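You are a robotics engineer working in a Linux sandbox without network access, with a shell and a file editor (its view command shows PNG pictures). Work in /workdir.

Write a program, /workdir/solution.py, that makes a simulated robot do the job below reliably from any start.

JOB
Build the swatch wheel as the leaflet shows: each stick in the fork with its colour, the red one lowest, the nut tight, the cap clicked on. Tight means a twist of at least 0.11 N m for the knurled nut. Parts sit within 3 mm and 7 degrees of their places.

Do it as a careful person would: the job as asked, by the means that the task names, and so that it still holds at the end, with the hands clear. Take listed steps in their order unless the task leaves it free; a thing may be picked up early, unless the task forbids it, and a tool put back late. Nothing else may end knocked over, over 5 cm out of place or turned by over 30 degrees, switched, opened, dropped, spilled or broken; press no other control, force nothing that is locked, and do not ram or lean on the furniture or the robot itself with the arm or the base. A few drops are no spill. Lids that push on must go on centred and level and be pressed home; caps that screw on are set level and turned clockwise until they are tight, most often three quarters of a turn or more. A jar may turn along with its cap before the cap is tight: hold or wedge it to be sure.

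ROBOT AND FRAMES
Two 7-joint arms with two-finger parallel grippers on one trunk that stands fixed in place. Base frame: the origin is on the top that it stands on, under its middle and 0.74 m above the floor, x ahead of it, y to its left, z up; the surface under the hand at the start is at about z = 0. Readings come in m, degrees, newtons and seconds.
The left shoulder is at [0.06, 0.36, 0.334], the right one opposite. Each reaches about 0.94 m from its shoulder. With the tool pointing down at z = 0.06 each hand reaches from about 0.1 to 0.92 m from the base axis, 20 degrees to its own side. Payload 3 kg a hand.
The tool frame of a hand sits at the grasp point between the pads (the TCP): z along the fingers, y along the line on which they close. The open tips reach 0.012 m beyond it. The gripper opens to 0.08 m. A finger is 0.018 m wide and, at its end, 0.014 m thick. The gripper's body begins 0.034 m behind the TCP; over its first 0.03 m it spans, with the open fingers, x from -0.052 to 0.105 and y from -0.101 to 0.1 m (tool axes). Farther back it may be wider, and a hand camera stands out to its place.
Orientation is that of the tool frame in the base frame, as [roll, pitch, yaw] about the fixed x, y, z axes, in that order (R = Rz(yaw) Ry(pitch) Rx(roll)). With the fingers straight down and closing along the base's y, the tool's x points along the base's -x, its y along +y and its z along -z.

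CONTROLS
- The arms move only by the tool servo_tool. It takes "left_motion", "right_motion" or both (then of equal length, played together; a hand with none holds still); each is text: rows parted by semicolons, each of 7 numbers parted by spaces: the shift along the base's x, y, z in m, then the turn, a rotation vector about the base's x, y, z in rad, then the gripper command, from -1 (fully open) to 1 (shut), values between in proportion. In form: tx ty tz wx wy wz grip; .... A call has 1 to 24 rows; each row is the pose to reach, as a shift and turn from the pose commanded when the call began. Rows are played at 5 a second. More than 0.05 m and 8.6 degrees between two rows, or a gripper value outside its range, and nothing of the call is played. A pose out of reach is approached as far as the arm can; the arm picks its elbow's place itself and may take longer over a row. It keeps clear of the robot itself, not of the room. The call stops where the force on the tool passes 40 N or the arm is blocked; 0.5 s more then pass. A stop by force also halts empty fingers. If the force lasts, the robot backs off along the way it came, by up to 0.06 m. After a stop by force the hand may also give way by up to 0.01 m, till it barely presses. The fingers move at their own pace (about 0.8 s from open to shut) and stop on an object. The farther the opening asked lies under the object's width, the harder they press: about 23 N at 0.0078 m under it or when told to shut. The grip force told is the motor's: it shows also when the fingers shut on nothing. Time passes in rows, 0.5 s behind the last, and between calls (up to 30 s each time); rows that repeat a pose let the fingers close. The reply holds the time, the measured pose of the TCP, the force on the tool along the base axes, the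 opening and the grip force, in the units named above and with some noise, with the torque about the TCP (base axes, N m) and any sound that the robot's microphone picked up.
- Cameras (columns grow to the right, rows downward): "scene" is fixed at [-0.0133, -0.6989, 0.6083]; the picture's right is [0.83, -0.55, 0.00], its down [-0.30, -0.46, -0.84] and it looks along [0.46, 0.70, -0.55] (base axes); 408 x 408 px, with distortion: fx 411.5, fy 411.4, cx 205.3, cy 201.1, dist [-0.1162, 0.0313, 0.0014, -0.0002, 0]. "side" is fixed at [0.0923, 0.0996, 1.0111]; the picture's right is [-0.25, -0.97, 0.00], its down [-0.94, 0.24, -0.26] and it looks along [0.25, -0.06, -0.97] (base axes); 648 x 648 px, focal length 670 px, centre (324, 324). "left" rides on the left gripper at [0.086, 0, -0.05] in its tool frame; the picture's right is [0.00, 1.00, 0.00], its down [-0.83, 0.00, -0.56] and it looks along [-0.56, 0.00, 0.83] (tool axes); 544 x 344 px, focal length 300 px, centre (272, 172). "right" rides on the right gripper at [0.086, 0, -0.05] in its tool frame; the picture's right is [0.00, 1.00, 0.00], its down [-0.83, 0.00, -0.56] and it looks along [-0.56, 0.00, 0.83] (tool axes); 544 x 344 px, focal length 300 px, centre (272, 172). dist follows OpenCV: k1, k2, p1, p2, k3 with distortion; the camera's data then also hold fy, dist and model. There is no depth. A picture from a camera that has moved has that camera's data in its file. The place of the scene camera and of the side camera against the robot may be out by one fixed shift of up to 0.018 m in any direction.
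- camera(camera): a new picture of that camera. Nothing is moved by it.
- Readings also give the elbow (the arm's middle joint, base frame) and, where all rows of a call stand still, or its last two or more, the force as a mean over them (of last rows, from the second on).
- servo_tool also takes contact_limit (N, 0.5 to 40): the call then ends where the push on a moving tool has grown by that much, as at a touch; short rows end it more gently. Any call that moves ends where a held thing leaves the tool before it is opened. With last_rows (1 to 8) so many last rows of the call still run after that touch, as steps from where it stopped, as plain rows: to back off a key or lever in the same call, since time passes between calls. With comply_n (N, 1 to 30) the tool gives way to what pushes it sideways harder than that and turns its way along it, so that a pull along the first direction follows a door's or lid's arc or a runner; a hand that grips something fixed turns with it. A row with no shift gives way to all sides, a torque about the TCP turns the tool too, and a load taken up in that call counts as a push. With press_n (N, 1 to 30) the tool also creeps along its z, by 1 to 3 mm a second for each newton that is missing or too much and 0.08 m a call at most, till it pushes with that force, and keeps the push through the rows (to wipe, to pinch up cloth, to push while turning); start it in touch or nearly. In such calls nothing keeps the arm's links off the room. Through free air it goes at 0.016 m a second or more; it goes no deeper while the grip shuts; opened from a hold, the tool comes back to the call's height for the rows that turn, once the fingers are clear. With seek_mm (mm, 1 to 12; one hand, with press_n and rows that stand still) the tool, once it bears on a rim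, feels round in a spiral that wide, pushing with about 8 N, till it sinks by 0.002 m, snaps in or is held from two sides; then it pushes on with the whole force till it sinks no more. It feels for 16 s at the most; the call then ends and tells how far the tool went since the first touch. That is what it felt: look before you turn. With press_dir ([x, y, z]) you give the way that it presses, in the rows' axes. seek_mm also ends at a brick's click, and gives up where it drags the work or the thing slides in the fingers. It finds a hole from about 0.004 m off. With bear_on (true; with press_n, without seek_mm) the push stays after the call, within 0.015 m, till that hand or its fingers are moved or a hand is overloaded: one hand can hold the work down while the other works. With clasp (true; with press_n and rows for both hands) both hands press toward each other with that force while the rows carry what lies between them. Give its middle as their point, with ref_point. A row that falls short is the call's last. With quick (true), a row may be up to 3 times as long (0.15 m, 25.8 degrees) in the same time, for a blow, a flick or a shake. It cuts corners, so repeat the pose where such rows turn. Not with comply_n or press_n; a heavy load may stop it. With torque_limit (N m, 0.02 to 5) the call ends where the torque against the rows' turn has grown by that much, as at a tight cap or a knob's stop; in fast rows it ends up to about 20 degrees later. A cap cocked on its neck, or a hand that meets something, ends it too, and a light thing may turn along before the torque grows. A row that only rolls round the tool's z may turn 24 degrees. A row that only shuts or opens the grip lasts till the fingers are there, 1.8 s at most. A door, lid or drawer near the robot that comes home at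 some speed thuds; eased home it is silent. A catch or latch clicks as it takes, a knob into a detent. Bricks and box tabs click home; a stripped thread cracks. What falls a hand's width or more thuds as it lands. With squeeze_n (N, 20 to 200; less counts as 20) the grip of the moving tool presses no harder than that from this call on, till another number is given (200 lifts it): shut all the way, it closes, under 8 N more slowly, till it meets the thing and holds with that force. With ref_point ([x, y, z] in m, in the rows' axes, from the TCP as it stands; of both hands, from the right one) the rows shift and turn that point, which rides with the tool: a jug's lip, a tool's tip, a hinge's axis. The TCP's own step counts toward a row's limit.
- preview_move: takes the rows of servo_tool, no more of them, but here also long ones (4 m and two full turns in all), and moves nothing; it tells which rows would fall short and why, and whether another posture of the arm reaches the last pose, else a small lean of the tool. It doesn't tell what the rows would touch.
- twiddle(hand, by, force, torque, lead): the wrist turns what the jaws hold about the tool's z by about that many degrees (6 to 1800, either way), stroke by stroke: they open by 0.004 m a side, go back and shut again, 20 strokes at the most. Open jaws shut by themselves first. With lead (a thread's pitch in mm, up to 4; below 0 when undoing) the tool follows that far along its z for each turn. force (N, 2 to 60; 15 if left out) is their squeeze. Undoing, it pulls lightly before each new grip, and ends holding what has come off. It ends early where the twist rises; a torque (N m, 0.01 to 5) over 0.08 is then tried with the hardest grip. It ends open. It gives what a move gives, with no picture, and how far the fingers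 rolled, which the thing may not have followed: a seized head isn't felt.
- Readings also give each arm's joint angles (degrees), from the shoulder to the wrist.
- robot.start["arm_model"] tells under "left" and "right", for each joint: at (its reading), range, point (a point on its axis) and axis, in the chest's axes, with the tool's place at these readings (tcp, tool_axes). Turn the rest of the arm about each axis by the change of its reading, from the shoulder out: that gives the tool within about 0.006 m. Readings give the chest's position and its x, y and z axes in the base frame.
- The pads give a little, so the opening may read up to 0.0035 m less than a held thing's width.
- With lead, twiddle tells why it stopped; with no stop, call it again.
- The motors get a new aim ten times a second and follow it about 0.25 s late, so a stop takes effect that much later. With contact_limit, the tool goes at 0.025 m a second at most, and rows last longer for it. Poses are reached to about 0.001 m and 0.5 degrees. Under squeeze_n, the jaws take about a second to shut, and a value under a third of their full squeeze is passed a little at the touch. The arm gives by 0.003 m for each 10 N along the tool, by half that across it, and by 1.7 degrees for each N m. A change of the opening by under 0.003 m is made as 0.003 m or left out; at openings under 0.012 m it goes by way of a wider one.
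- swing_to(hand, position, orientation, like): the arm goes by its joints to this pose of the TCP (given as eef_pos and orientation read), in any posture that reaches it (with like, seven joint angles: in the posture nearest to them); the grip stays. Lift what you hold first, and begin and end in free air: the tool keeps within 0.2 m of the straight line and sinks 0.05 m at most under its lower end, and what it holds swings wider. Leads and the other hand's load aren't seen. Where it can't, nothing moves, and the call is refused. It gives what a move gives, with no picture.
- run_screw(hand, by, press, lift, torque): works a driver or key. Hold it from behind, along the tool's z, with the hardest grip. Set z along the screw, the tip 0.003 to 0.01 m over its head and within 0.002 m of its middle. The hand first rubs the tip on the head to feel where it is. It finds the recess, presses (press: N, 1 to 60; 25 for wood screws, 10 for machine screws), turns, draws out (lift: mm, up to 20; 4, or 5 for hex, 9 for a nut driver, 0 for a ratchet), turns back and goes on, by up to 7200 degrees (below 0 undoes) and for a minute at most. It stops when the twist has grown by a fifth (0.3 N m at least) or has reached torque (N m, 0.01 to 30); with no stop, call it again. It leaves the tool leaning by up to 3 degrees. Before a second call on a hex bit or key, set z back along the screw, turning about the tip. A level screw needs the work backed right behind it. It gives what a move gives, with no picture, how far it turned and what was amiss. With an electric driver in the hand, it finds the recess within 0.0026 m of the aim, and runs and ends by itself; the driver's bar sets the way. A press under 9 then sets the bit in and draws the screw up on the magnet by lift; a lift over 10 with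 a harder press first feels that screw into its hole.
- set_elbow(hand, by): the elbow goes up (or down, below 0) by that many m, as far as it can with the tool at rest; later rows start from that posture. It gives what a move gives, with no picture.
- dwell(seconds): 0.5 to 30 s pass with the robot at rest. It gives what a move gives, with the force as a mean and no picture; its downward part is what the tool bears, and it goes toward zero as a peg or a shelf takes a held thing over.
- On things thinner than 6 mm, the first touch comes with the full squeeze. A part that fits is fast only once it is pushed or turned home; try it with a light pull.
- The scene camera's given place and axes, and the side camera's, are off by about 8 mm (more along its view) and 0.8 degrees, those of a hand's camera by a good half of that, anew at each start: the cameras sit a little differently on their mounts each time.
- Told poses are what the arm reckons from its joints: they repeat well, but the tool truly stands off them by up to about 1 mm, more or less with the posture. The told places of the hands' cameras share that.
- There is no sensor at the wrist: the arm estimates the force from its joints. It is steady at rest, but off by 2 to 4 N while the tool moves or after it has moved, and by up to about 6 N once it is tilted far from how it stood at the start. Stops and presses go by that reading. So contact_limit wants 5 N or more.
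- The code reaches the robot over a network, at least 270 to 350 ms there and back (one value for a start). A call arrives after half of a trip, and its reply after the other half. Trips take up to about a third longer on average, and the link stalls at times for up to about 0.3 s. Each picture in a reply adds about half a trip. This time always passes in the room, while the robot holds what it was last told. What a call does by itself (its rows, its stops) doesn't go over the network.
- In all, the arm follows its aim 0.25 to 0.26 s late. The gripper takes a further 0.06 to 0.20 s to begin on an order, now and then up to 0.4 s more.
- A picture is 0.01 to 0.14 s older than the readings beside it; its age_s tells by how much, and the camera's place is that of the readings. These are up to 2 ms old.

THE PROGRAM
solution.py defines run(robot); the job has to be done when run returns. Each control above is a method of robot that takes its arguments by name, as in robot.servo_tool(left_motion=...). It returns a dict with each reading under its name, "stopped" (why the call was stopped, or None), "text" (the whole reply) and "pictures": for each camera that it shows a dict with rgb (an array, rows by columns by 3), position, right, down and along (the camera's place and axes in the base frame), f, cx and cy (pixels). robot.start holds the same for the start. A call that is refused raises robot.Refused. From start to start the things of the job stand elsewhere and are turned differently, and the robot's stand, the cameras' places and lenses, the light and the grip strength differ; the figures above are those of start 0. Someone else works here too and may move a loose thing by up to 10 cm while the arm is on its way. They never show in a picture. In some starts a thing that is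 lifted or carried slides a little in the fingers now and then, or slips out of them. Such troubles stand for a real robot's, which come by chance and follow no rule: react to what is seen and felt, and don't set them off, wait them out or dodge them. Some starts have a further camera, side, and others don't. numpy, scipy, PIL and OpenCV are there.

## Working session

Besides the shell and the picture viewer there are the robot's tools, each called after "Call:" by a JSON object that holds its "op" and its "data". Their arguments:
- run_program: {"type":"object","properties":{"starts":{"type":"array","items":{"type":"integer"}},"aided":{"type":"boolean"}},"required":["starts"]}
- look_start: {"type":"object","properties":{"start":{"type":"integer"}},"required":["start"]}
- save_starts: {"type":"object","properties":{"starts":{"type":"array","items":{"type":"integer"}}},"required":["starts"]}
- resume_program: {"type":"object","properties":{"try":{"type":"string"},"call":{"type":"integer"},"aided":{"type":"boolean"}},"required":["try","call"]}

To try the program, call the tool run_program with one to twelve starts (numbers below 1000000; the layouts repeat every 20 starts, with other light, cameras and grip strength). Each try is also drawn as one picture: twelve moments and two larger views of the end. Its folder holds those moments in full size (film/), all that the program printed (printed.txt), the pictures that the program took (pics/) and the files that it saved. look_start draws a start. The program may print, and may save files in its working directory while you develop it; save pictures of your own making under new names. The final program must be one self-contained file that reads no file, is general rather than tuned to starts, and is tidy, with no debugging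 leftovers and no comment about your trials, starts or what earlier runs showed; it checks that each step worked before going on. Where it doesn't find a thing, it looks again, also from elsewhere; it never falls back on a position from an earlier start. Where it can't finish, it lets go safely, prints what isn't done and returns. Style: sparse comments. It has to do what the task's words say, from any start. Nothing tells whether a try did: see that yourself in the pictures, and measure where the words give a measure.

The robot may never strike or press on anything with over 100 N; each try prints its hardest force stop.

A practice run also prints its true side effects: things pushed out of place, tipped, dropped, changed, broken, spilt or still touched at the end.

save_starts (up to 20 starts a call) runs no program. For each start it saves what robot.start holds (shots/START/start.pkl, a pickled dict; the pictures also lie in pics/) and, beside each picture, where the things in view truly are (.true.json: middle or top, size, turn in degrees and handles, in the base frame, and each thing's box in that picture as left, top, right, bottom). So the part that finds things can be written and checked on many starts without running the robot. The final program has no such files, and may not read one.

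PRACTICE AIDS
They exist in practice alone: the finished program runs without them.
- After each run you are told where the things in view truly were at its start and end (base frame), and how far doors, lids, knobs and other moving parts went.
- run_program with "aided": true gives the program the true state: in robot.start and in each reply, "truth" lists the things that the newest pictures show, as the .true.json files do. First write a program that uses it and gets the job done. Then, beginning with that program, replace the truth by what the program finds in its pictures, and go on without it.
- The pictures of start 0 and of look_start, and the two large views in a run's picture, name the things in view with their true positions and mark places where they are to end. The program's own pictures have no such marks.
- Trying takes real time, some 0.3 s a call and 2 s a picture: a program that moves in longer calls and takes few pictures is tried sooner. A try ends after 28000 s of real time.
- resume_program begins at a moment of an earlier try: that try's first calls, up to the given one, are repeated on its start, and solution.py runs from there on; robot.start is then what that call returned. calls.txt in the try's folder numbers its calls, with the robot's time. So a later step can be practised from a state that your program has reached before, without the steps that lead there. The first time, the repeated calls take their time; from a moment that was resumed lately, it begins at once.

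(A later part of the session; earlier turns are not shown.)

Call:
{"op": "run_program", "data": {"starts": [220,221,222,223,224,225,226,227,228,229], "aided": false}}

```text
start 220: the program ran to its end; ended at 1292 s after 639 calls; force stops 0; side effects: none; picture: runs/055_start220/film.png
truly, at the start (base frame, m): hub collar middle [0.474, 0.249, 0.006], turned -8.0 degrees; red display stick middle [0.335, 0.25, 0.018], turned 21.0 degrees; orange display stick middle [0.39, -0.196, 0.018], turned -2.0 degrees; yellow display stick middle [0.301, 0.34, 0.018], turned 21.0 degrees; green display stick middle [0.357, 0.19, 0.018], turned 21.0 degrees; teal display stick middle [0.388, -0.26, 0.018], turned -2.0 degrees; blue display stick middle [0.324, 0.28, 0.018], turned 21.0 degrees; purple display stick middle [0.392, -0.164, 0.018], turned -2.0 degrees; pink display stick middle [0.385, -0.324, 0.018], turned -2.0 degrees; white display stick middle [0.346, 0.22, 0.018], turned 21.0 degrees; beige display stick middle [0.389, -0.228, 0.018], turned -2.0 degrees; brown display stick middle [0.312, 0.31, 0.018], turned 21.0 degrees; grey display stick middle [0.368, 0.16, 0.018], turned 21.0 degrees; black display stick middle [0.386, -0.292, 0.018], turned -2.0 degrees; hub washer middle [0.139, 0.234, 0.004], turned 62.0 degrees; knurled nut middle [0.35, -0.38, 0.006], turned -147.0 degrees
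truly, at the end (base frame, m): hub collar middle [0.32, 0.0, 0.018], turned -9.0 degrees; red display stick middle [0.265, 0.0, 0.026], turned 180.0 degrees; orange display stick middle [0.271, 0.025, 0.028], turned 152.0 degrees; yellow display stick middle [0.288, 0.046, 0.03], turned 125.0 degrees; green display stick middle [0.313, 0.055, 0.032], turned 97.0 degrees; teal display stick middle [0.34, 0.051, 0.034], turned 69.0 degrees; blue display stick middle [0.362, 0.037, 0.037], turned 42.0 degrees; purple display stick middle [0.374, 0.013, 0.039], turned 14.0 degrees; pink display stick middle [0.374, -0.014, 0.041], turned -14.0 degrees; white display stick middle [0.362, -0.037, 0.043], turned -42.0 degrees; beige display stick middle [0.34, -0.052, 0.045], turned -69.0 degrees; brown display stick middle [0.313, -0.056, 0.047], turned -97.0 degrees; grey display stick middle [0.289, -0.046, 0.049], turned -125.0 degrees; black display stick middle [0.272, -0.026, 0.051], turned -152.0 degrees; hub washer middle [0.32, 0.0, 0.053], turned -172.0 degrees; knurled nut middle [0.32, 0.0, 0.065], turned 69.0 degrees
The swatch wheel is built.

start 221: the program ran to its end; ended at 1232 s after 613 calls; force stops 0; side effects: none; picture: runs/055_start221/film.png
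truly, at the start (base frame, m): hub collar middle [0.236, -0.119, 0.006], turned 27.0 degrees; red display stick middle [0.463, 0.165, 0.018], turned 22.0 degrees; orange display stick middle [0.343, -0.275, 0.018], turned 18.0 degrees; yellow display stick middle [0.427, 0.254, 0.018], turned 22.0 degrees; green display stick middle [0.487, 0.106, 0.018], turned 22.0 degrees; teal display stick middle [0.363, -0.336, 0.018], turned 18.0 degrees; blue display stick middle [0.451, 0.194, 0.018], turned 22.0 degrees; purple display stick middle [0.333, -0.245, 0.018], turned 18.0 degrees; pink display stick middle [0.383, -0.397, 0.018], turned 18.0 degrees; white display stick middle [0.475, 0.135, 0.018], turned 22.0 degrees; beige display stick middle [0.353, -0.306, 0.018], turned 18.0 degrees; brown display stick middle [0.439, 0.224, 0.018], turned 22.0 degrees; grey display stick middle [0.499, 0.076, 0.018], turned 22.0 degrees; black display stick middle [0.373, -0.367, 0.018], turned 18.0 degrees; hub washer middle [0.176, -0.021, 0.004], turned -4.0 degrees; knurled nut middle [0.222, -0.423, 0.006], turned -29.0 degrees
truly, at the end (base frame, m): hub collar middle [0.369, -0.1, 0.018], turned 24.0 degrees; red display stick middle [0.313, -0.1, 0.026], turned -180.0 degrees; orange display stick middle [0.32, -0.074, 0.028], turned 152.0 degrees; yellow display stick middle [0.337, -0.054, 0.03], turned 125.0 degrees; green display stick middle [0.363, -0.045, 0.032], turned 97.0 degrees; teal display stick middle [0.389, -0.048, 0.034], turned 69.0 degrees; blue display stick middle [0.411, -0.063, 0.037], turned 42.0 degrees; purple display stick middle [0.423, -0.086, 0.039], turned 14.0 degrees; pink display stick middle [0.423, -0.113, 0.041],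 turned -14.0 degrees; white display stick middle [0.41, -0.136, 0.043], turned -41.0 degrees; beige display stick middle [0.389, -0.152, 0.045], turned -69.0 degrees; brown display stick middle [0.362, -0.155, 0.047], turned -97.0 degrees; grey display stick middle [0.337, -0.145, 0.049], turned -125.0 degrees; black display stick middle [0.32, -0.126, 0.051], turned -152.0 degrees; hub washer middle [0.369, -0.1, 0.053], turned -144.0 degrees; knurled nut middle [0.369, -0.1, 0.065], turned 122.0 degrees
Setback: the nut is not where it was
The swatch wheel is built.

start 222: the program ran to its end; ended at 1552 s after 750 calls; force stops 0; side effects: none; picture: runs/055_start222/film.png
truly, at the start (base frame, m): hub collar middle [0.174, 0.031, 0.006], turned -66.0 degrees; red display stick middle [0.465, 0.118, 0.018], turned 13.0 degrees; orange display stick middle [0.333, -0.348, 0.018], turned 5.0 degrees; yellow display stick middle [0.444, 0.212, 0.018], turned 13.0 degrees; green display stick middle [0.479, 0.055, 0.018], turned 13.0 degrees; teal display stick middle [0.338, -0.411, 0.018], turned 5.0 degrees; blue display stick middle [0.458, 0.149, 0.018], turned 13.0 degrees; purple display stick middle [0.331, -0.316, 0.018], turned 5.0 degrees; pink display stick middle [0.344, -0.475, 0.018], turned 5.0 degrees; white display stick middle [0.472, 0.087, 0.018], turned 13.0 degrees; beige display stick middle [0.336, -0.38, 0.018], turned 5.0 degrees; brown display stick middle [0.451, 0.18, 0.018], turned 13.0 degrees; grey display stick middle [0.486, 0.024, 0.018], turned 13.0 degrees; black display stick middle [0.341, -0.443, 0.018], turned 5.0 degrees; hub washer middle [0.194, -0.154, 0.004], turned -155.0 degrees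; knurled nut middle [0.266, -0.012, 0.006], turned -91.0 degrees
truly, at the end (base frame, m): hub collar middle [0.32, -0.149, 0.018], turned 135.0 degrees; red display stick middle [0.264, -0.149, 0.026], turned 180.0 degrees; orange display stick middle [0.271, -0.122, 0.028], turned 152.0 degrees; yellow display stick middle [0.288, -0.102, 0.03], turned 124.0 degrees; green display stick middle [0.313, -0.093, 0.032], turned 97.0 degrees; teal display stick middle [0.339, -0.097, 0.034], turned 70.0 degrees; blue display stick middle [0.361, -0.111, 0.037], turned 42.0 degrees; purple display stick middle [0.374, -0.136, 0.039], turned 14.0 degrees; pink display stick middle [0.374, -0.162, 0.041], turned -14.0 degrees; white display stick middle [0.362, -0.185, 0.043], turned -41.0 degrees; beige display stick middle [0.34, -0.2, 0.045], turned -69.0 degrees; brown display stick middle [0.313, -0.203, 0.047], turned -97.0 degrees; grey display stick middle [0.289, -0.194, 0.049], turned -125.0 degrees; black display stick middle [0.271, -0.174, 0.051], turned -152.0 degrees; hub washer middle [0.32, -0.148, 0.053], turned 7.0 degrees; knurled nut middle [0.32, -0.148, 0.065], turned -111.0 degrees
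Setback: the left arm was stopped on its way: stopped (left hand): the held thing left the tool; the commanded pose is now the measured one
The swatch wheel is built.

start 223: the program ran to its end; ended at 1311 s after 659 calls; force stops 0; side effects: none; picture: runs/055_start223/film.png
truly, at the start (base frame, m): hub collar middle [0.25, -0.134, 0.006], turned -179.0 degrees; red display stick middle [0.271, 0.242, 0.018], turned 20.0 degrees; orange display stick middle [0.399, -0.235, 0.018], turned -13.0 degrees; yellow display stick middle [0.238, 0.332, 0.018], turned 20.0 degrees; green display stick middle [0.293, 0.182, 0.018], turned 20.0 degrees; teal display stick middle [0.384, -0.298, 0.018], turned -13.0 degrees; blue display stick middle [0.26, 0.272, 0.018], turned 20.0 degrees; purple display stick middle [0.406, -0.204, 0.018], turned -13.0 degrees; pink display stick middle [0.369, -0.36, 0.018], turned -13.0 degrees; white display stick middle [0.282, 0.212, 0.018], turned 20.0 degrees; beige display stick middle [0.391, -0.267, 0.018], turned -13.0 degrees; brown display stick middle [0.249, 0.302, 0.018], turned 20.0 degrees; grey display stick middle [0.304, 0.152, 0.018], turned 20.0 degrees; black display stick middle [0.376, -0.329, 0.018], turned -13.0 degrees; hub washer middle [0.511, 0.346, 0.004], turned 82.0 degrees; knurled nut middle [0.332, -0.489, 0.006], turned 78.0 degrees
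truly, at the end (base frame, m): hub collar middle [0.369, -0.05, 0.018], turned -179.0 degrees; red display stick middle [0.313, -0.051, 0.026], turned -179.0 degrees; orange display stick middle [0.32, -0.024, 0.028], turned 152.0 degrees; yellow display stick middle [0.338, -0.004, 0.03], turned 125.0 degrees; green display stick middle [0.362, 0.006, 0.032], turned 97.0 degrees; teal display stick middle [0.389, 0.002, 0.034], turned 69.0 degrees; blue display stick middle [0.41, -0.013, 0.036], turned 42.0 degrees; purple display stick middle [0.423, -0.037, 0.039], turned 14.0 degrees; pink display stick middle [0.423, -0.064, 0.041], turned -14.0 degrees; white display stick middle [0.41, -0.087, 0.043], turned -42.0 degrees; beige display stick middle [0.389, -0.102, 0.045], turned -69.0 degrees; brown display stick middle [0.363, -0.105, 0.047], turned -97.0 degrees; grey display stick middle [0.337, -0.096, 0.049], turned -125.0 degrees; black display stick middle [0.32, -0.075, 0.051], turned -152.0 degrees; hub washer middle [0.369, -0.05, 0.053], turned 81.0 degrees; knurled nut middle [0.369, -0.05, 0.065], turned -67.0 degrees
Setback: the nut slipped out of the fingers
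The swatch wheel is built.

start 224: the program ran to its end; ended at 1188 s after 609 calls; force stops 0; side effects: none; picture: runs/055_start224/film.png
truly, at the start (base frame, m): hub collar middle [0.193, -0.135, 0.006], turned 107.0 degrees; red display stick middle [0.314, 0.178, 0.018], turned -16.0 degrees; orange display stick middle [0.284, -0.283, 0.018], turned 33.0 degrees; yellow display stick middle [0.341, 0.271, 0.018], turned -16.0 degrees; green display stick middle [0.296, 0.117, 0.018], turned -16.0 degrees; teal display stick middle [0.319, -0.336, 0.018], turned 33.0 degrees; blue display stick middle [0.323, 0.209, 0.018], turned -16.0 degrees; purple display stick middle [0.267, -0.256, 0.018], turned 33.0 degrees; pink display stick middle [0.354, -0.39, 0.018], turned 33.0 degrees; white display stick middle [0.305, 0.148, 0.018], turned -16.0 degrees; beige display stick middle [0.301, -0.309, 0.018], turned 33.0 degrees; brown display stick middle [0.332, 0.24, 0.018], turned -16.0 degrees; grey display stick middle [0.287, 0.086, 0.018], turned -16.0 degrees; black display stick middle [0.336, -0.363, 0.018], turned 33.0 degrees; hub washer middle [0.114, -0.025, 0.004], turned -163.0 degrees; knurled nut middle [0.452, -0.068, 0.006], turned 48.0 degrees
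truly, at the end (base frame, m): hub collar middle [0.32, -0.05, 0.018], turned 85.0 degrees; red display stick middle [0.263, -0.05, 0.026], turned -180.0 degrees; orange display stick middle [0.27, -0.024, 0.028], turned 152.0 degrees; yellow display stick middle [0.288, -0.004, 0.03], turned 125.0 degrees; green display stick middle [0.312, 0.005, 0.032], turned 97.0 degrees; teal display stick middle [0.339, 0.002, 0.034], turned 69.0 degrees; blue display stick middle [0.361, -0.013, 0.036], turned 42.0 degrees; purple display stick middle [0.373, -0.036, 0.039], turned 14.0 degrees; pink display stick middle [0.373, -0.063, 0.041], turned -13.0 degrees; white display stick middle [0.361, -0.086, 0.043], turned -41.0 degrees; beige display stick middle [0.339, -0.101, 0.045], turned -69.0 degrees; brown display stick middle [0.312, -0.105, 0.047], turned -97.0 degrees; grey display stick middle [0.288, -0.095, 0.049], turned -125.0 degrees; black display stick middle [0.27, -0.076, 0.051], turned -152.0 degrees; hub washer middle [0.319, -0.049, 0.053], turned 102.0 degrees; knurled nut middle [0.319, -0.05, 0.065], turned 49.0 degrees
Setback: the cap cannot be reached
Setback: the cap cannot be reached
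Setback: the cap cannot be reached
Setback: the cap cannot be reached
Setback: the cap cannot be reached
Setback: the cap cannot be reached
Setback: the cap cannot be reached
Setback: the cap cannot be reached
Setback: the cap cannot be reached
Setback: the cap cannot be reached
Not done: fit the cap, click the cap on.

start 225: the program ran to its end; ended at 1147 s after 579 calls; force stops 0; side effects: none; picture: runs/055_start225/film.png
truly, at the start (base frame, m): hub collar middle [0.46, -0.089, 0.006], turned 56.0 degrees; red display stick middle [0.334, 0.181, 0.018], turned 24.0 degrees; orange display stick middle [0.245, -0.308, 0.018], turned -4.0 degrees; yellow display stick middle [0.295, 0.268, 0.018], turned 24.0 degrees; green display stick middle [0.359, 0.122, 0.018], turned 24.0 degrees; teal display stick middle [0.24, -0.372, 0.018], turned -4.0 degrees; blue display stick middle [0.321, 0.21, 0.018], turned 24.0 degrees; purple display stick middle [0.247, -0.277, 0.018], turned -4.0 degrees; pink display stick middle [0.236, -0.436, 0.018], turned -4.0 degrees; white display stick middle [0.347, 0.151, 0.018], turned 24.0 degrees; beige display stick middle [0.242, -0.34, 0.018], turned -4.0 degrees; brown display stick middle [0.308, 0.239, 0.018], turned 24.0 degrees; grey display stick middle [0.372, 0.093, 0.018], turned 24.0 degrees; black display stick middle [0.238, -0.404, 0.018], turned -4.0 degrees; hub washer middle [0.165, 0.086, 0.004], turned -136.0 degrees; knurled nut middle [0.392, -0.279, 0.006], turned -94.0 degrees
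truly, at the end (base frame, m): hub collar middle [0.319, -0.101, 0.018], turned 56.0 degrees; red display stick middle [0.264, -0.101, 0.026], turned 179.0 degrees; orange display stick middle [0.27, -0.075, 0.028], turned 152.0 degrees; yellow display stick middle [0.289, -0.055, 0.03], turned 124.0 degrees; green display stick middle [0.313, -0.046, 0.032], turned 97.0 degrees; teal display stick middle [0.339, -0.049, 0.034], turned 69.0 degrees; blue display stick middle [0.361, -0.065, 0.037], turned 41.0 degrees; purple display stick middle [0.374, -0.089, 0.039], turned 13.0 degrees; pink display stick middle [0.373, -0.115, 0.041], turned -14.0 degrees; white display stick middle [0.36, -0.139, 0.043], turned -42.0 degrees; beige display stick middle [0.339, -0.153, 0.045], turned -69.0 degrees; brown display stick middle [0.312, -0.157, 0.047], turned -98.0 degrees; grey display stick middle [0.288, -0.147, 0.049], turned -125.0 degrees; black display stick middle [0.27, -0.126, 0.051], turned -153.0 degrees; hub washer middle [0.32, -0.101, 0.053], turned -136.0 degrees; knurled nut middle [0.319, -0.101, 0.065], turned -156.0 degrees
The swatch wheel is built.

start 226: the program ran to its end; ended at 1352 s after 688 calls; force stops 0; side effects: none; picture: runs/055_start226/film.png
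truly, at the start (base frame, m): hub collar middle [0.249, 0.167, 0.006], turned -23.0 degrees; red display stick middle [0.379, 0.124, 0.018], turned -3.0 degrees; orange display stick middle [0.434, -0.329, 0.018], turned -7.0 degrees; yellow display stick middle [0.384, 0.22, 0.018], turned -3.0 degrees; green display stick middle [0.375, 0.06, 0.018], turned -3.0 degrees; teal display stick middle [0.426, -0.392, 0.018], turned -7.0 degrees; blue display stick middle [0.381, 0.156, 0.018], turned -3.0 degrees; purple display stick middle [0.438, -0.297, 0.018], turned -7.0 degrees; pink display stick middle [0.418, -0.456, 0.018], turned -7.0 degrees; white display stick middle [0.377, 0.092, 0.018], turned -3.0 degrees; beige display stick middle [0.43, -0.36, 0.018], turned -7.0 degrees; brown display stick middle [0.382, 0.188, 0.018], turned -3.0 degrees; grey display stick middle [0.373, 0.028, 0.018], turned -3.0 degrees; black display stick middle [0.422, -0.424, 0.018], turned -7.0 degrees; hub washer middle [0.482, 0.081, 0.004], turned 11.0 degrees; knurled nut middle [0.51, -0.184, 0.006], turned 100.0 degrees
truly, at the end (base frame, m): hub collar middle [0.368, -0.15, 0.018], turned -23.0 degrees; red display stick middle [0.313, -0.15, 0.026], turned 180.0 degrees; orange display stick middle [0.319, -0.124, 0.028], turned 152.0 degrees; yellow display stick middle [0.338, -0.104, 0.03], turned 124.0 degrees; green display stick middle [0.362, -0.095, 0.032], turned 97.0 degrees; teal display stick middle [0.388, -0.098, 0.034], turned 69.0 degrees; blue display stick middle [0.41, -0.113, 0.036], turned 42.0 degrees; purple display stick middle [0.422, -0.137, 0.039], turned 14.0 degrees; pink display stick middle [0.423, -0.163, 0.041], turned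 -14.0 degrees; white display stick middle [0.41, -0.187, 0.043], turned -41.0 degrees; beige display stick middle [0.389, -0.202, 0.045], turned -69.0 degrees; brown display stick middle [0.363, -0.205, 0.047], turned -97.0 degrees; grey display stick middle [0.338, -0.195, 0.049], turned -124.0 degrees; black display stick middle [0.32, -0.175, 0.051], turned -152.0 degrees; hub washer middle [0.369, -0.15, 0.053], turned 12.0 degrees; knurled nut middle [0.369, -0.15, 0.065], turned -170.0 degrees
Setback: the right arm was stopped on its way: stopped (right hand): the held thing left the tool; the commanded pose is now the measured one
Setback: the right arm was stopped on its way: stopped (right hand): the held thing left the tool; the commanded pose is now the measured one
The swatch wheel is built.

start 227: the program ran to its end; ended at 1468 s after 665 calls; force stops 0; side effects: none; picture: runs/055_start227/film.png
truly, at the start (base frame, m): hub collar middle [0.169, 0.027, 0.006], turned 69.0 degrees; red display stick middle [0.326, 0.165, 0.018], turned -16.0 degrees; orange display stick middle [0.338, -0.36, 0.018], turned 4.0 degrees; yellow display stick middle [0.353, 0.257, 0.018], turned -16.0 degrees; green display stick middle [0.308, 0.103, 0.018], turned -16.0 degrees; teal display stick middle [0.342, -0.424, 0.018], turned 4.0 degrees; blue display stick middle [0.335, 0.196, 0.018], turned -16.0 degrees; purple display stick middle [0.336, -0.328, 0.018], turned 4.0 degrees; pink display stick middle [0.347, -0.488, 0.018], turned 4.0 degrees; white display stick middle [0.317, 0.134, 0.018], turned -16.0 degrees; beige display stick middle [0.34, -0.392, 0.018], turned 4.0 degrees; brown display stick middle [0.344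, 0.226, 0.018], turned -16.0 degrees; grey display stick middle [0.299, 0.073, 0.018], turned -16.0 degrees; black display stick middle [0.344, -0.456, 0.018], turned 4.0 degrees; hub washer middle [0.112, -0.038, 0.004], turned 21.0 degrees; knurled nut middle [0.137, -0.214, 0.006], turned -65.0 degrees
truly, at the end (base frame, m): hub collar middle [0.319, -0.149, 0.018], turned -91.0 degrees; red display stick middle [0.264, -0.149, 0.026], turned -180.0 degrees; orange display stick middle [0.27, -0.123, 0.028], turned 152.0 degrees; yellow display stick middle [0.288, -0.103, 0.03], turned 124.0 degrees; green display stick middle [0.313, -0.093, 0.032], turned 97.0 degrees; teal display stick middle [0.339, -0.097, 0.034], turned 70.0 degrees; blue display stick middle [0.361, -0.112, 0.037], turned 41.0 degrees; purple display stick middle [0.373, -0.136, 0.039], turned 14.0 degrees; pink display stick middle [0.373, -0.162, 0.041], turned -14.0 degrees; white display stick middle [0.36, -0.186, 0.043], turned -42.0 degrees; beige display stick middle [0.339, -0.201, 0.045], turned -69.0 degrees; brown display stick middle [0.312, -0.204, 0.047], turned -97.0 degrees; grey display stick middle [0.288, -0.194, 0.049], turned -125.0 degrees; black display stick middle [0.27, -0.175, 0.051], turned -152.0 degrees; hub washer middle [0.319, -0.149, 0.053], turned 177.0 degrees; knurled nut middle [0.319, -0.149, 0.065], turned -153.0 degrees
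Setback: the yellow stick slipped out of the fingers
The swatch wheel is built.

start 228: the program ran to its end; ended at 1419 s after 702 calls; force stops 0; side effects: none; picture: runs/055_start228/film.png
truly, at the start (base frame, m): hub collar middle [0.171, 0.263, 0.006], turned -121.0 degrees; red display stick middle [0.336, 0.183, 0.018], turned 14.0 degrees; orange display stick middle [0.441, -0.264, 0.018], turned 29.0 degrees; yellow display stick middle [0.314, 0.276, 0.018], turned 14.0 degrees; green display stick middle [0.352, 0.121, 0.018], turned 14.0 degrees; teal display stick middle [0.473, -0.32, 0.018], turned 29.0 degrees; blue display stick middle [0.329, 0.214, 0.018], turned 14.0 degrees; purple display stick middle [0.426, -0.236, 0.018], turned 29.0 degrees; pink display stick middle [0.504, -0.376, 0.018], turned 29.0 degrees; white display stick middle [0.344, 0.152, 0.018], turned 14.0 degrees; beige display stick middle [0.457, -0.292, 0.018], turned 29.0 degrees; brown display stick middle [0.321, 0.245, 0.018], turned 14.0 degrees; grey display stick middle [0.359, 0.09, 0.018], turned 14.0 degrees; black display stick middle [0.488, -0.348, 0.018], turned 29.0 degrees; hub washer middle [0.455, 0.395, 0.004], turned -67.0 degrees; knurled nut middle [0.12, -0.241, 0.006], turned 142.0 degrees
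truly, at the end (base frame, m): hub collar middle [0.369, -0.049, 0.018], turned -23.0 degrees; red display stick middle [0.314, -0.049, 0.026], turned 180.0 degrees; orange display stick middle [0.32, -0.024, 0.028], turned 152.0 degrees; yellow display stick middle [0.338, -0.004, 0.03], turned 125.0 degrees; green display stick middle [0.363, 0.006, 0.032], turned 97.0 degrees; teal display stick middle [0.389, 0.003, 0.034], turned 69.0 degrees; blue display stick middle [0.411, -0.013, 0.037], turned 42.0 degrees; purple display stick middle [0.423, -0.037, 0.039], turned 14.0 degrees; pink display stick middle [0.423, -0.062, 0.041], turned -14.0 degrees; white display stick middle [0.411, -0.086, 0.043], turned -41.0 degrees; beige display stick middle [0.389, -0.101, 0.045], turned -69.0 degrees; brown display stick middle [0.362, -0.104, 0.047], turned -97.0 degrees; grey display stick middle [0.338, -0.095, 0.049], turned -124.0 degrees; black display stick middle [0.32, -0.075, 0.051], turned -152.0 degrees; hub washer middle [0.369, -0.049, 0.053], turned -67.0 degrees; knurled nut middle [0.369, -0.049, 0.065], turned 96.0 degrees
Setback: the nut is not where it was
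The swatch wheel is built.

start 229: the program ran to its end; ended at 1316 s after 640 calls; force stops 0; side effects: none; picture: runs/055_start229/film.png
truly, at the start (base frame, m): hub collar middle [0.274, 0.086, 0.006], turned 69.0 degrees; red display stick middle [0.415, 0.181, 0.018], turned 13.0 degrees; orange display stick middle [0.301, -0.264, 0.018], turned -1.0 degrees; yellow display stick middle [0.394, 0.275, 0.018], turned 13.0 degrees; green display stick middle [0.43, 0.119, 0.018], turned 13.0 degrees; teal display stick middle [0.299, -0.328, 0.018], turned -1.0 degrees; blue display stick middle [0.408, 0.212, 0.018], turned 13.0 degrees; purple display stick middle [0.301, -0.232, 0.018], turned -1.0 degrees; pink display stick middle [0.298, -0.392, 0.018], turned -1.0 degrees; white display stick middle [0.422, 0.15, 0.018], turned 13.0 degrees; beige display stick middle [0.3, -0.296, 0.018], turned -1.0 degrees; brown display stick middle [0.401, 0.243, 0.018], turned 13.0 degrees; grey display stick middle [0.437, 0.087, 0.018], turned 13.0 degrees; black display stick middle [0.299, -0.36, 0.018], turned -1.0 degrees; hub washer middle [0.292, 0.195, 0.004], turned -16.0 degrees; knurled nut middle [0.48, -0.269, 0.006], turned 149.0 degrees
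truly, at the end (base frame, m): hub collar middle [0.318, -0.099, 0.018], turned 68.0 degrees; red display stick middle [0.262, -0.1, 0.026], turned -180.0 degrees; orange display stick middle [0.269, -0.074, 0.028], turned 152.0 degrees; yellow display stick middle [0.287, -0.054, 0.03], turned 125.0 degrees; green display stick middle [0.311, -0.045, 0.032], turned 97.0 degrees; teal display stick middle [0.338, -0.048, 0.034], turned 70.0 degrees; blue display stick middle [0.36, -0.063, 0.037], turned 41.0 degrees; purple display stick middle [0.372, -0.087, 0.039], turned 13.0 degrees; pink display stick middle [0.372, -0.113, 0.041], turned -14.0 degrees; white display stick middle [0.359, -0.137, 0.043], turned -42.0 degrees; beige display stick middle [0.337, -0.152, 0.045], turned -69.0 degrees; brown display stick middle [0.311, -0.155, 0.047], turned -97.0 degrees; grey display stick middle [0.287, -0.146, 0.049], turned -125.0 degrees; black display stick middle [0.269, -0.125, 0.051], turned -153.0 degrees; hub washer middle [0.318, -0.1, 0.053], turned 84.0 degrees; knurled nut middle [0.318, -0.1, 0.065], turned -111.0 degrees
The swatch wheel is built.
```

```bash
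cd /workdir && md5sum solution.py && ls src dev | head -100 && wc -l src/* && ls runs/055_start224 && cat runs/055_start224/printed.txt && tail -30 runs/055_start224/calls.txt | cut -c1-220
```

```text
234e38f8197764857e4be1bb8f0cf271  solution.py
dev:
ba1.pkl
ba1.py
build.sh
collect.py
data.py
ed.py
endcheck.py
final_v8.py
final_v9.py
geo.py
held.pkl
lib0.py
lib1.py
lint.py
mk.sh
mont.py
nuts.pkl
off.py
replay.py
showlog.py
src_v1
src_v2
src_v3
src_v4
src_v5
src_v6
src_v7
src_v8
src_v9
summ.py
t1.py
t10.py
t11.py
t12.py
t13.py
t14.py
t15.py
t16.py
t17.py
t18.py
t19.py
t2.py
t20.py
t21.py
t22.py
t23.py
t3.py
t30.py
t31.py
t32.py
t33.py
t34.py
t35.py
t36.py
t37.py
t38.py
t39.py
t4.py
t40.py
t41.py
t42.py
t43.py
t44.py
t45.py
t46.py
t47.py
t48.py
t49.py
t5.py
t50.py
t51.py
t52.py
t53.py
t54.py
t55.py
t56.py
t57.py
t58.py
t59.py
t6.py
t60.py
t61.py
t62.py
t7.py
t8.py
t9.py
tail.py
thr.py
votes.pkl
world.pkl
x1.py
x10.py
x11.py
x2.py
x3.py
x4.py
x5.py
x6.py
  109 src/1_head.py
  176 src/2_view.py
  399 src/3_things.py
  359 src/4_arm.py
  350 src/5_look.py
  179 src/6_plan.py
  359 src/7_job.py
 1931 total
calls.txt
film
film.png
pics
printed.txt
solution.py
Setback: the cap cannot be reached
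Setback: the cap cannot be reached
Setback: the cap cannot be reached
Setback: the cap cannot be reached
Setback: the cap cannot be reached
Setback: the cap cannot be reached
Setback: the cap cannot be reached
Setback: the cap cannot be reached
Setback: the cap cannot be reached
Setback: the cap cannot be reached
Not done: fit the cap, click the cap on.
580 1137.4 s servo_tool
581 1137.7 s camera
582 1139.9 s swing_to
583 1142.0 s swing_to
584 1143.2 s servo_tool
585 1143.5 s camera
586 1148.3 s servo_tool
587 1150.0 s swing_to
588 1151.7 s swing_to
589 1152.8 s swing_to
590 1154.0 s servo_tool
591 1154.3 s camera
592 1156.9 s swing_to
593 1158.2 s swing_to
594 1159.9 s swing_to
595 1161.1 s servo_tool
596 1161.4 s camera
597 1166.3 s servo_tool
598 1168.2 s swing_to
599 1169.8 s swing_to
600 1171.0 s servo_tool
601 1171.3 s camera
602 1173.8 s swing_to
603 1175.7 s swing_to
604 1177.0 s swing_to
605 1178.2 s servo_tool
606 1178.4 s camera
607 1183.0 s servo_tool
608 1185.2 s swing_to
609 1187.4 s swing_to
```

View /workdir/runs/055_start224/film.png

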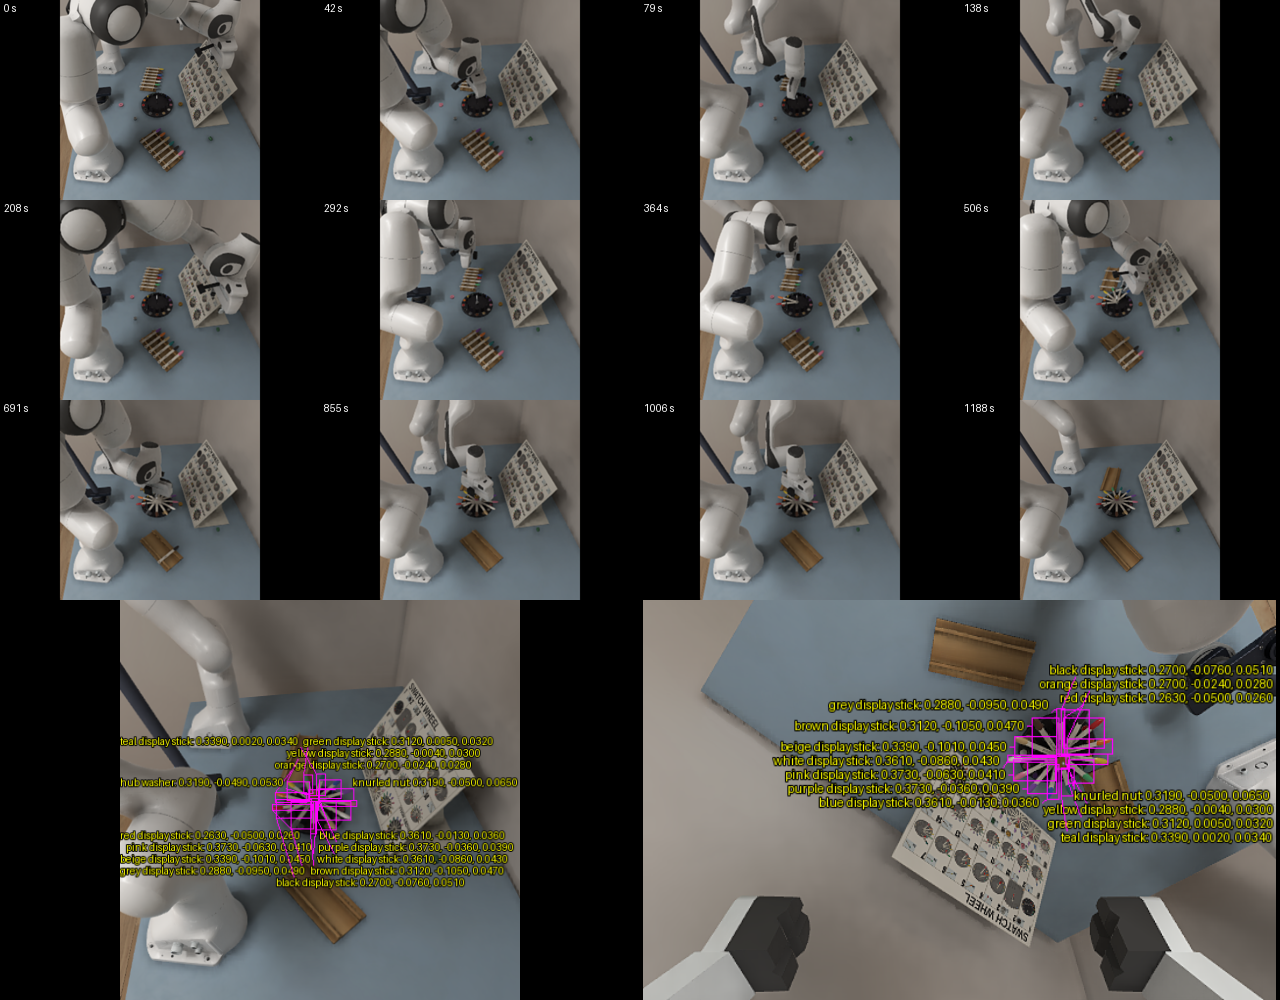

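```bash
cd /workdir && cat src/1_head.py src/6_plan.py
```

```text
"""Builds the swatch wheel: collar, thirteen sticks, washer, nut and cap."""
import itertools
from collections import Counter, namedtuple
from functools import partial

import cv2
import numpy as np
from scipy.optimize import least_squares, linear_sum_assignment
from scipy.spatial.transform import Rotation

# Lengths are in m and angles in degrees. Poses are 4 x 4 matrices in the robot's base frame.
COLOURS = {
    'red': (.82, .20, .21), 'orange': (1.05, .58, .26), 'yellow': (1.01, .91, .27),
    'green': (.37, .77, .55), 'teal': (.19, .57, .61), 'blue': (.28, .46, .90),
    'purple': (.60, .39, .87), 'pink': (1.0, .61, .79), 'white': (1.0, 1.04, 1.06),
    'beige': (.89, .78, .61), 'brown': (.46, .32, .26), 'grey': (.46, .49, .54),
    'black': (.19, .19, .20)}
ORDER = list(COLOURS)
PARTS = ['collar'] + ORDER + ['washer', 'nut', 'cap']
TABLE_TINT = np.array([0.84, 1.02, 1.17])

PLATE_TOP, PLATE_R, DOT_CIRCLE, DOT_R = 0.0122, 0.0901, 0.078, 0.0088
PIN_TOP, FORK_R, FORK_STEP = 0.0793, 0.065, 360 / 13
STICK_T, STICK_W, RING_R, HOLE_R, TIP_END = 0.002, 0.0111, 0.007, 0.00315, 0.119
STICK_MIDDLE = (0.055, 0, 0)
TABLE_LEVEL, RACK_LEVEL, FIRST_LEVEL, RAILS = 0.001, 0.017, 0.025, (0.014, 0.075)
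PROFILES = {  # (radius, z) from the bottom up
    'collar': [(0.009, 0.0005), (0.009, 0.012)], 'washer': [(0.013, 0.0004), (0.013, 0.008)],
    'nut': [(0.0125, 0.0038), (0.0125, 0.012)], 'cap': [(0.0077, 0.0002), (0.0077, 0.0147), (0.004, 0.02)]}
RADIUS = {kind: profile[0][0] for kind, profile in PROFILES.items()}
HEIGHT = {kind: profile[-1][1] for kind, profile in PROFILES.items()}
HOME_LEVEL = {'collar': 0.012, 'washer': 0.0495, 'nut': 0.059, 'cap': 0.0723}
LET_GO_LEVEL = {'collar': 0.034, 'washer': 0.0505, 'nut': 0.0629, 'cap': 0.0723}
DOWN_LEVEL = {'collar': 0.015, 'washer': 0.056, 'nut': 0.0655, 'cap': 0.0757}  # any higher, it is stuck on the pin
BLOB_LEVEL = 0.009  # about the height at which a loose part shows
PITCH, STROKE = 0.0008, 140
TIGHT = 0.17  # N m: what the job asks, and a margin for the arm's own error
LEAFLET_W, LEAFLET_DEPTH, LEAFLET_H = 0.43, 0.14, 0.28
FINGER_TIP, EMPTY = 0.012, 0.0004


def shift(x=0.0, y=0.0, z=0.0):
    T = np.eye(4)
    T[:3, 3] = x, y, z
    return T


def spin(vector):
    T = np.eye(4)
    T[:3, :3] = cv2.Rodrigues(np.asarray(vector, float))[0]
    return T


def turn(axis, degrees):
    return spin(np.eye(3)['xyz'.index(axis)] * np.radians(degrees))


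def placed(point, yaw=0.0):
    return shift(*point) @ turn('z', yaw)


def pointing_down(lean=0.0):
    """Tool axes with the camera toward -x; a positive lean tips the hand toward +x."""
    return turn('y', 180 + lean)


def nudged(T, step):
    return T @ shift(*step[:3]) @ spin(step[3:6])


def rotvec(T):
    return Rotation.from_matrix(T[:3, :3]).as_rotvec()


def yaw_of(T):
    return np.degrees(np.arctan2(T[1, 0], T[0, 0]))


def apply(T, points):
    return np.asarray(points, float) @ T[:3, :3].T + T[:3, 3]


def length(v):
    return np.linalg.norm(v, axis=-1)


def apart(A, B):
    return float(length(A[:2, 3] - B[:2, 3]))


def wrap(degrees):
    return (degrees + 180) % 360 - 180


def grid(*axes):
    return np.array(list(itertools.product(*axes)), float)


def title(name):
    return name + ' stick' if name in COLOURS else name


inv = np.linalg.inv


class Trouble(Exception):
    """A step did not work out; it may be tried again."""


Grasp = namedtuple('Grasp', 'cost pose lean width opening shallow')  # pose: of the tool, in the thing's footing
Plan = namedtuple('Plan', 'cost arm grasp pick goal place')  # pick, place: postures above both ends


def footing(name, T):
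    """The frame in which grasps are given: a stick's own without its roll, or a level one under a part."""
    if name in COLOURS:
        return unrolled(T)
    x, y, z = middle_of(name, T)
    if is_upright(T):
        return shift(x, y, T[2, 3])
    return placed((x, y, z - RADIUS[name]), np.degrees(np.arctan2(T[1, 2], T[0, 2])))


def stick_grasp(at, lean, reverse=False, shallow=False):
    """A shallow grasp is for a stick that lies on something: the fingertips rest on that too."""
    pose = shift(at) @ turn('z', 180 * reverse) @ pointing_down(lean) @ shift(z=-0.008)
    if shallow:
        pose = shift(z=-lowest(pose, fingertips(0))) @ pose
    cost = 0.08 * abs(lean) * (1 + 3 * shallow) + 0.5 * (at != 0.04) + 0.5 * reverse + 1.5 * shallow
    return Grasp(cost, pose, lean, STICK_W if 0 < at < 0.085 else 2 * RING_R, 0.019, shallow)


def part_grasp(width, yaw, lean=0):
    pose = turn('z', yaw) @ pointing_down(lean)
    pose = shift(z=0.002 - lowest(pose, fingertips(0))) @ pose
    return Grasp(0.04 * abs(lean), pose, lean, width, width + 0.014, False)


def side_grasp(kind, yaw, lean):
    """For a part that lies on its side. Taken askew, it turns as the fingers close."""
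    c, s = abs(turn('z', yaw)[:2, 0])
    grasp = part_grasp(2 * RADIUS[kind] * c + HEIGHT[kind] * s, yaw, lean)
    return grasp._replace(cost=grasp.cost + 4 * c * s)


def sweeping(grasp, side, back):
    """The grasp with the hand wide open and off to one side, so that one finger sweeps the part in."""
    way = grasp.pose[:3, 1] * side * (0.037 - grasp.width / 2) - grasp.pose[:3, 2] * (back, back, 0)
    return grasp._replace(cost=grasp.cost + 2 + 200 * back, pose=shift(*way) @ grasp.pose, opening=0.08)


def threading_poses(base, k, held):
    """The tool's poses with stick k high over the pin, and as low as the fingers can go."""
    drop = max(0.0, -lowest(inv(held), fingertips(STICK_W))) + 0.0005
    return [base @ placed((0, 0, z), fork_yaw(k)) @ inv(held) for z in (0.115, seat(k)[2, 3] + drop)]


class Planner:
    """Chooses arms, grasps and free places."""

    def __init__(self, room):
        self.room, self.failures = room, Counter()

    def best(self, name, grasps, sequel):
        """The easiest plan; sequel(arm, grasp, held) gives the (cost, pose, posture) of its other end."""
        room, best = self.room, None
        thing = room.loose[name]
        rises = (0.1, 0.065, 0.05, 0.035, 0.02, 0) if 0.005 < apart(thing, room.base) < PLATE_R else (0.1, 0)
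        options = [(grasp.cost + 0.1 * (arm is not room.last) + 1.5 * self.failures[name, arm.side, grasp.lean],
                    arm, grasp) for grasp in grasps for arm in room.arms]
        for cost, arm, grasp in sorted(options, key=lambda o: o[0]):
            if best and best.cost < cost + 0.15:
                break
            T = footing(name, thing) @ grasp.pose
            pick = room.reach(arm, [above(T, rise) for rise in rises], grasp.opening, name)
            if pick and (not best or cost + pick[1] < best.cost):
                place = sequel(arm, grasp, inv(T) @ thing)
                if place and (not best or cost + max(pick[1], place[0]) < best.cost):
                    best = Plan(cost + max(pick[1], place[0]), arm, grasp, pick[0], *place[1:])
        return best

    def fitting(self, name):
        """A plan to take a thing to the pin when its turn comes, or None."""
        room, stack = self.room, self.room.stack
        room.stack = ORDER.index(name) if name in COLOURS else 0 if name == 'collar' else len(ORDER)
        try:
            return self.threading(name) if name in COLOURS else self.centring(name)
        finally:
            room.stack = stack

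    def threading(self, name):
        def sequel(arm, grasp, held):
            poses = threading_poses(room.base, room.stack, held)
            found = room.reach(arm, poses, 0.016, name)
            return found and (found[1], poses[0], found[0])

        room = self.room
        way_up = apply(room.loose[name], points_of(name)) + (0, 0, 0.01)
        if not is_flat(room.loose[name]) or room.sticks_gap(way_up, room.placed_sticks()).min() < 0.003:
            return None
        grasps = [stick_grasp(at, lean, False, shallow) for at in (0.04, 0.03, 0.048)
                  for lean, shallow in ((0, False), (10, False), (20, False), (30, False), (36, False), (0, True))]
        return self.best(name, grasps, sequel)

    def centring(self, name):
        def sequel(arm, grasp, held):
            if (arm, grasp.lean) not in hubs:
                hubs[arm, grasp.lean] = self.over_hub(name, arm, grasp.lean)
            return hubs[arm, grasp.lean]

        hubs, leans = {}, (0, 15) if name in ('collar', 'washer') else [0]
        grasps = [part_grasp(2 * RADIUS[name], yaw, lean) for yaw in range(0, 360, 20) for lean in leans]
        return self.best(name, grasps, sequel) if self.room.loose[name][2, 2] > 0.996 else None

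    def over_hub(self, name, arm, lean):
        options = []
        for yaw in (0, -30, -60, -90, -120, -150, 30, 60):
            T = shift(*self.room.base[:2, 3], 0.11) @ part_grasp(0, yaw * arm.outward, lean).pose
            rolls = np.linspace(0, STROKE, 4) if name == 'nut' else [0]
            found = self.room.reach(arm, [T] + [shift(z=-0.058) @ T @ turn('z', roll) for roll in rolls], 0.04, name)
            if found:
                options.append((found[1] + 0.002 * abs(yaw), T, found[0]))
        return min(options, key=lambda o: o[0], default=None)

    def standing(self, name, sequel=None):
        """A plan to tip a lying part up until it falls on its underside."""
        def upright(arm, grasp, held):
            return self.setting_down(name, arm, held, grasp._replace(lean=-24 if grasp.lean > 0 else 48))

        grasps = [part_grasp(2 * RADIUS[name], yaw, lean) for yaw, lean in ((0, 44), (180, -22))]
        return self.best(name, [g._replace(pose=shift(0.002) @ g.pose, cost=0) for g in grasps], sequel or upright)

    def moving(self, name):
        """A plan to put a thing where it is easier to take."""
        def sequel(arm, grasp, held):
            return self.setting_down(name, arm, held, grasp)

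        leans = (0, 15, 30, 40, 50, -15, -24)
        if name in COLOURS:
            return self.best(name, [stick_grasp(*g) for g in itertools.product(
                (0.04, 0.03, 0.05, 0.06, 0.0, 0.075, 0.1), leans, (False, True), (False, True))], sequel)
        upright = is_upright(self.room.loose[name])
        grasp_at = partial(part_grasp, 2 * RADIUS[name]) if upright else partial(side_grasp, name)
        grasps = [grasp_at(yaw, lean) for yaw in range(0, 360, 10) for lean in leans]
        raised = [g._replace(cost=g.cost + 1, pose=shift(z=0.003) @ g.pose) for g in grasps if g.lean == 0]
        swept = [sweeping(g, side, back) for g in grasps if g.lean == 50
                 for side in (-1, 1) for back in (0, 0.004, 0.008)]
        return self.best(name, grasps + raised + swept, sequel)

    def free_gap(self, name, P):
        room = self.room
        return np.min([room.things_gap(P, name), room.leaflet_gap(P) - 0.03,
                       length(P[:, :2] - room.base[:2, 3]) - TIP_END,
                       room.robot_gap(room.last, np.c_[P, np.zeros(len(P))]) - 0.04], 0)

    def setting_down(self, name, arm, held, grasp, anywhere=False):
        """Where this arm can lay down what it holds, so that it is easy to take again: (cost, pose, posture)."""
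        room = self.room
        points = grid(np.arange(0.15, 0.6, 0.03), np.arange(-0.42, 0.43, 0.03), [0])
        gaps = self.free_gap(name, points)
        near = length(points[:, :2] - arm.shoulder[:2])
        start = room.loose[name] if name in room.loose else arm.pose
        merit = (3 * np.minimum(gaps, 0.07) - 0.3 * length(points[:, :2] - start[:2, 3]) -
                 abs(near - np.clip(near, 0.33, 0.55)) - (gaps < 0.03))
        body = apply(held, points_of(name))
        for i, yaw in itertools.product(np.argsort(-merit)[:40], (0, 45, -45, 90, -90, 135, -135, 180)):
            T = turn('z', yaw) @ pointing_down(grasp.lean)
            middle = apply(T, body).mean(0)
            T = shift(*(points[i, :2] - middle[:2]), 0.0006 - lowest(T, np.vstack([body, fingertips(0)]))) @ T
            if self.free_gap(name, apply(T, body) * (1, 1, 0)).min() > 0.018:
                found = room.reach(arm, [above(T), T], grasp.width + 0.014, name)
                if found and (anywhere or (found[1] < 2 and self.is_handy(name, at_rest(name, T @ held)))):
                    return found[1], T, found[0]
        return None

    def is_handy(self, name, T):
        loose, self.room.loose = self.room.loose, {**self.room.loose, name: T}
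        failures, self.failures = self.failures, Counter()
        try:
            if name in PROFILES and not is_upright(T):
                plan = self.standing(name, lambda arm, grasp, held: (0, None, None))
            else:
                plan = self.fitting(name)
            return plan is not None and plan.cost < plan.grasp.cost + 1.5
        finally:
            self.room.loose, self.failures = loose, failures
```

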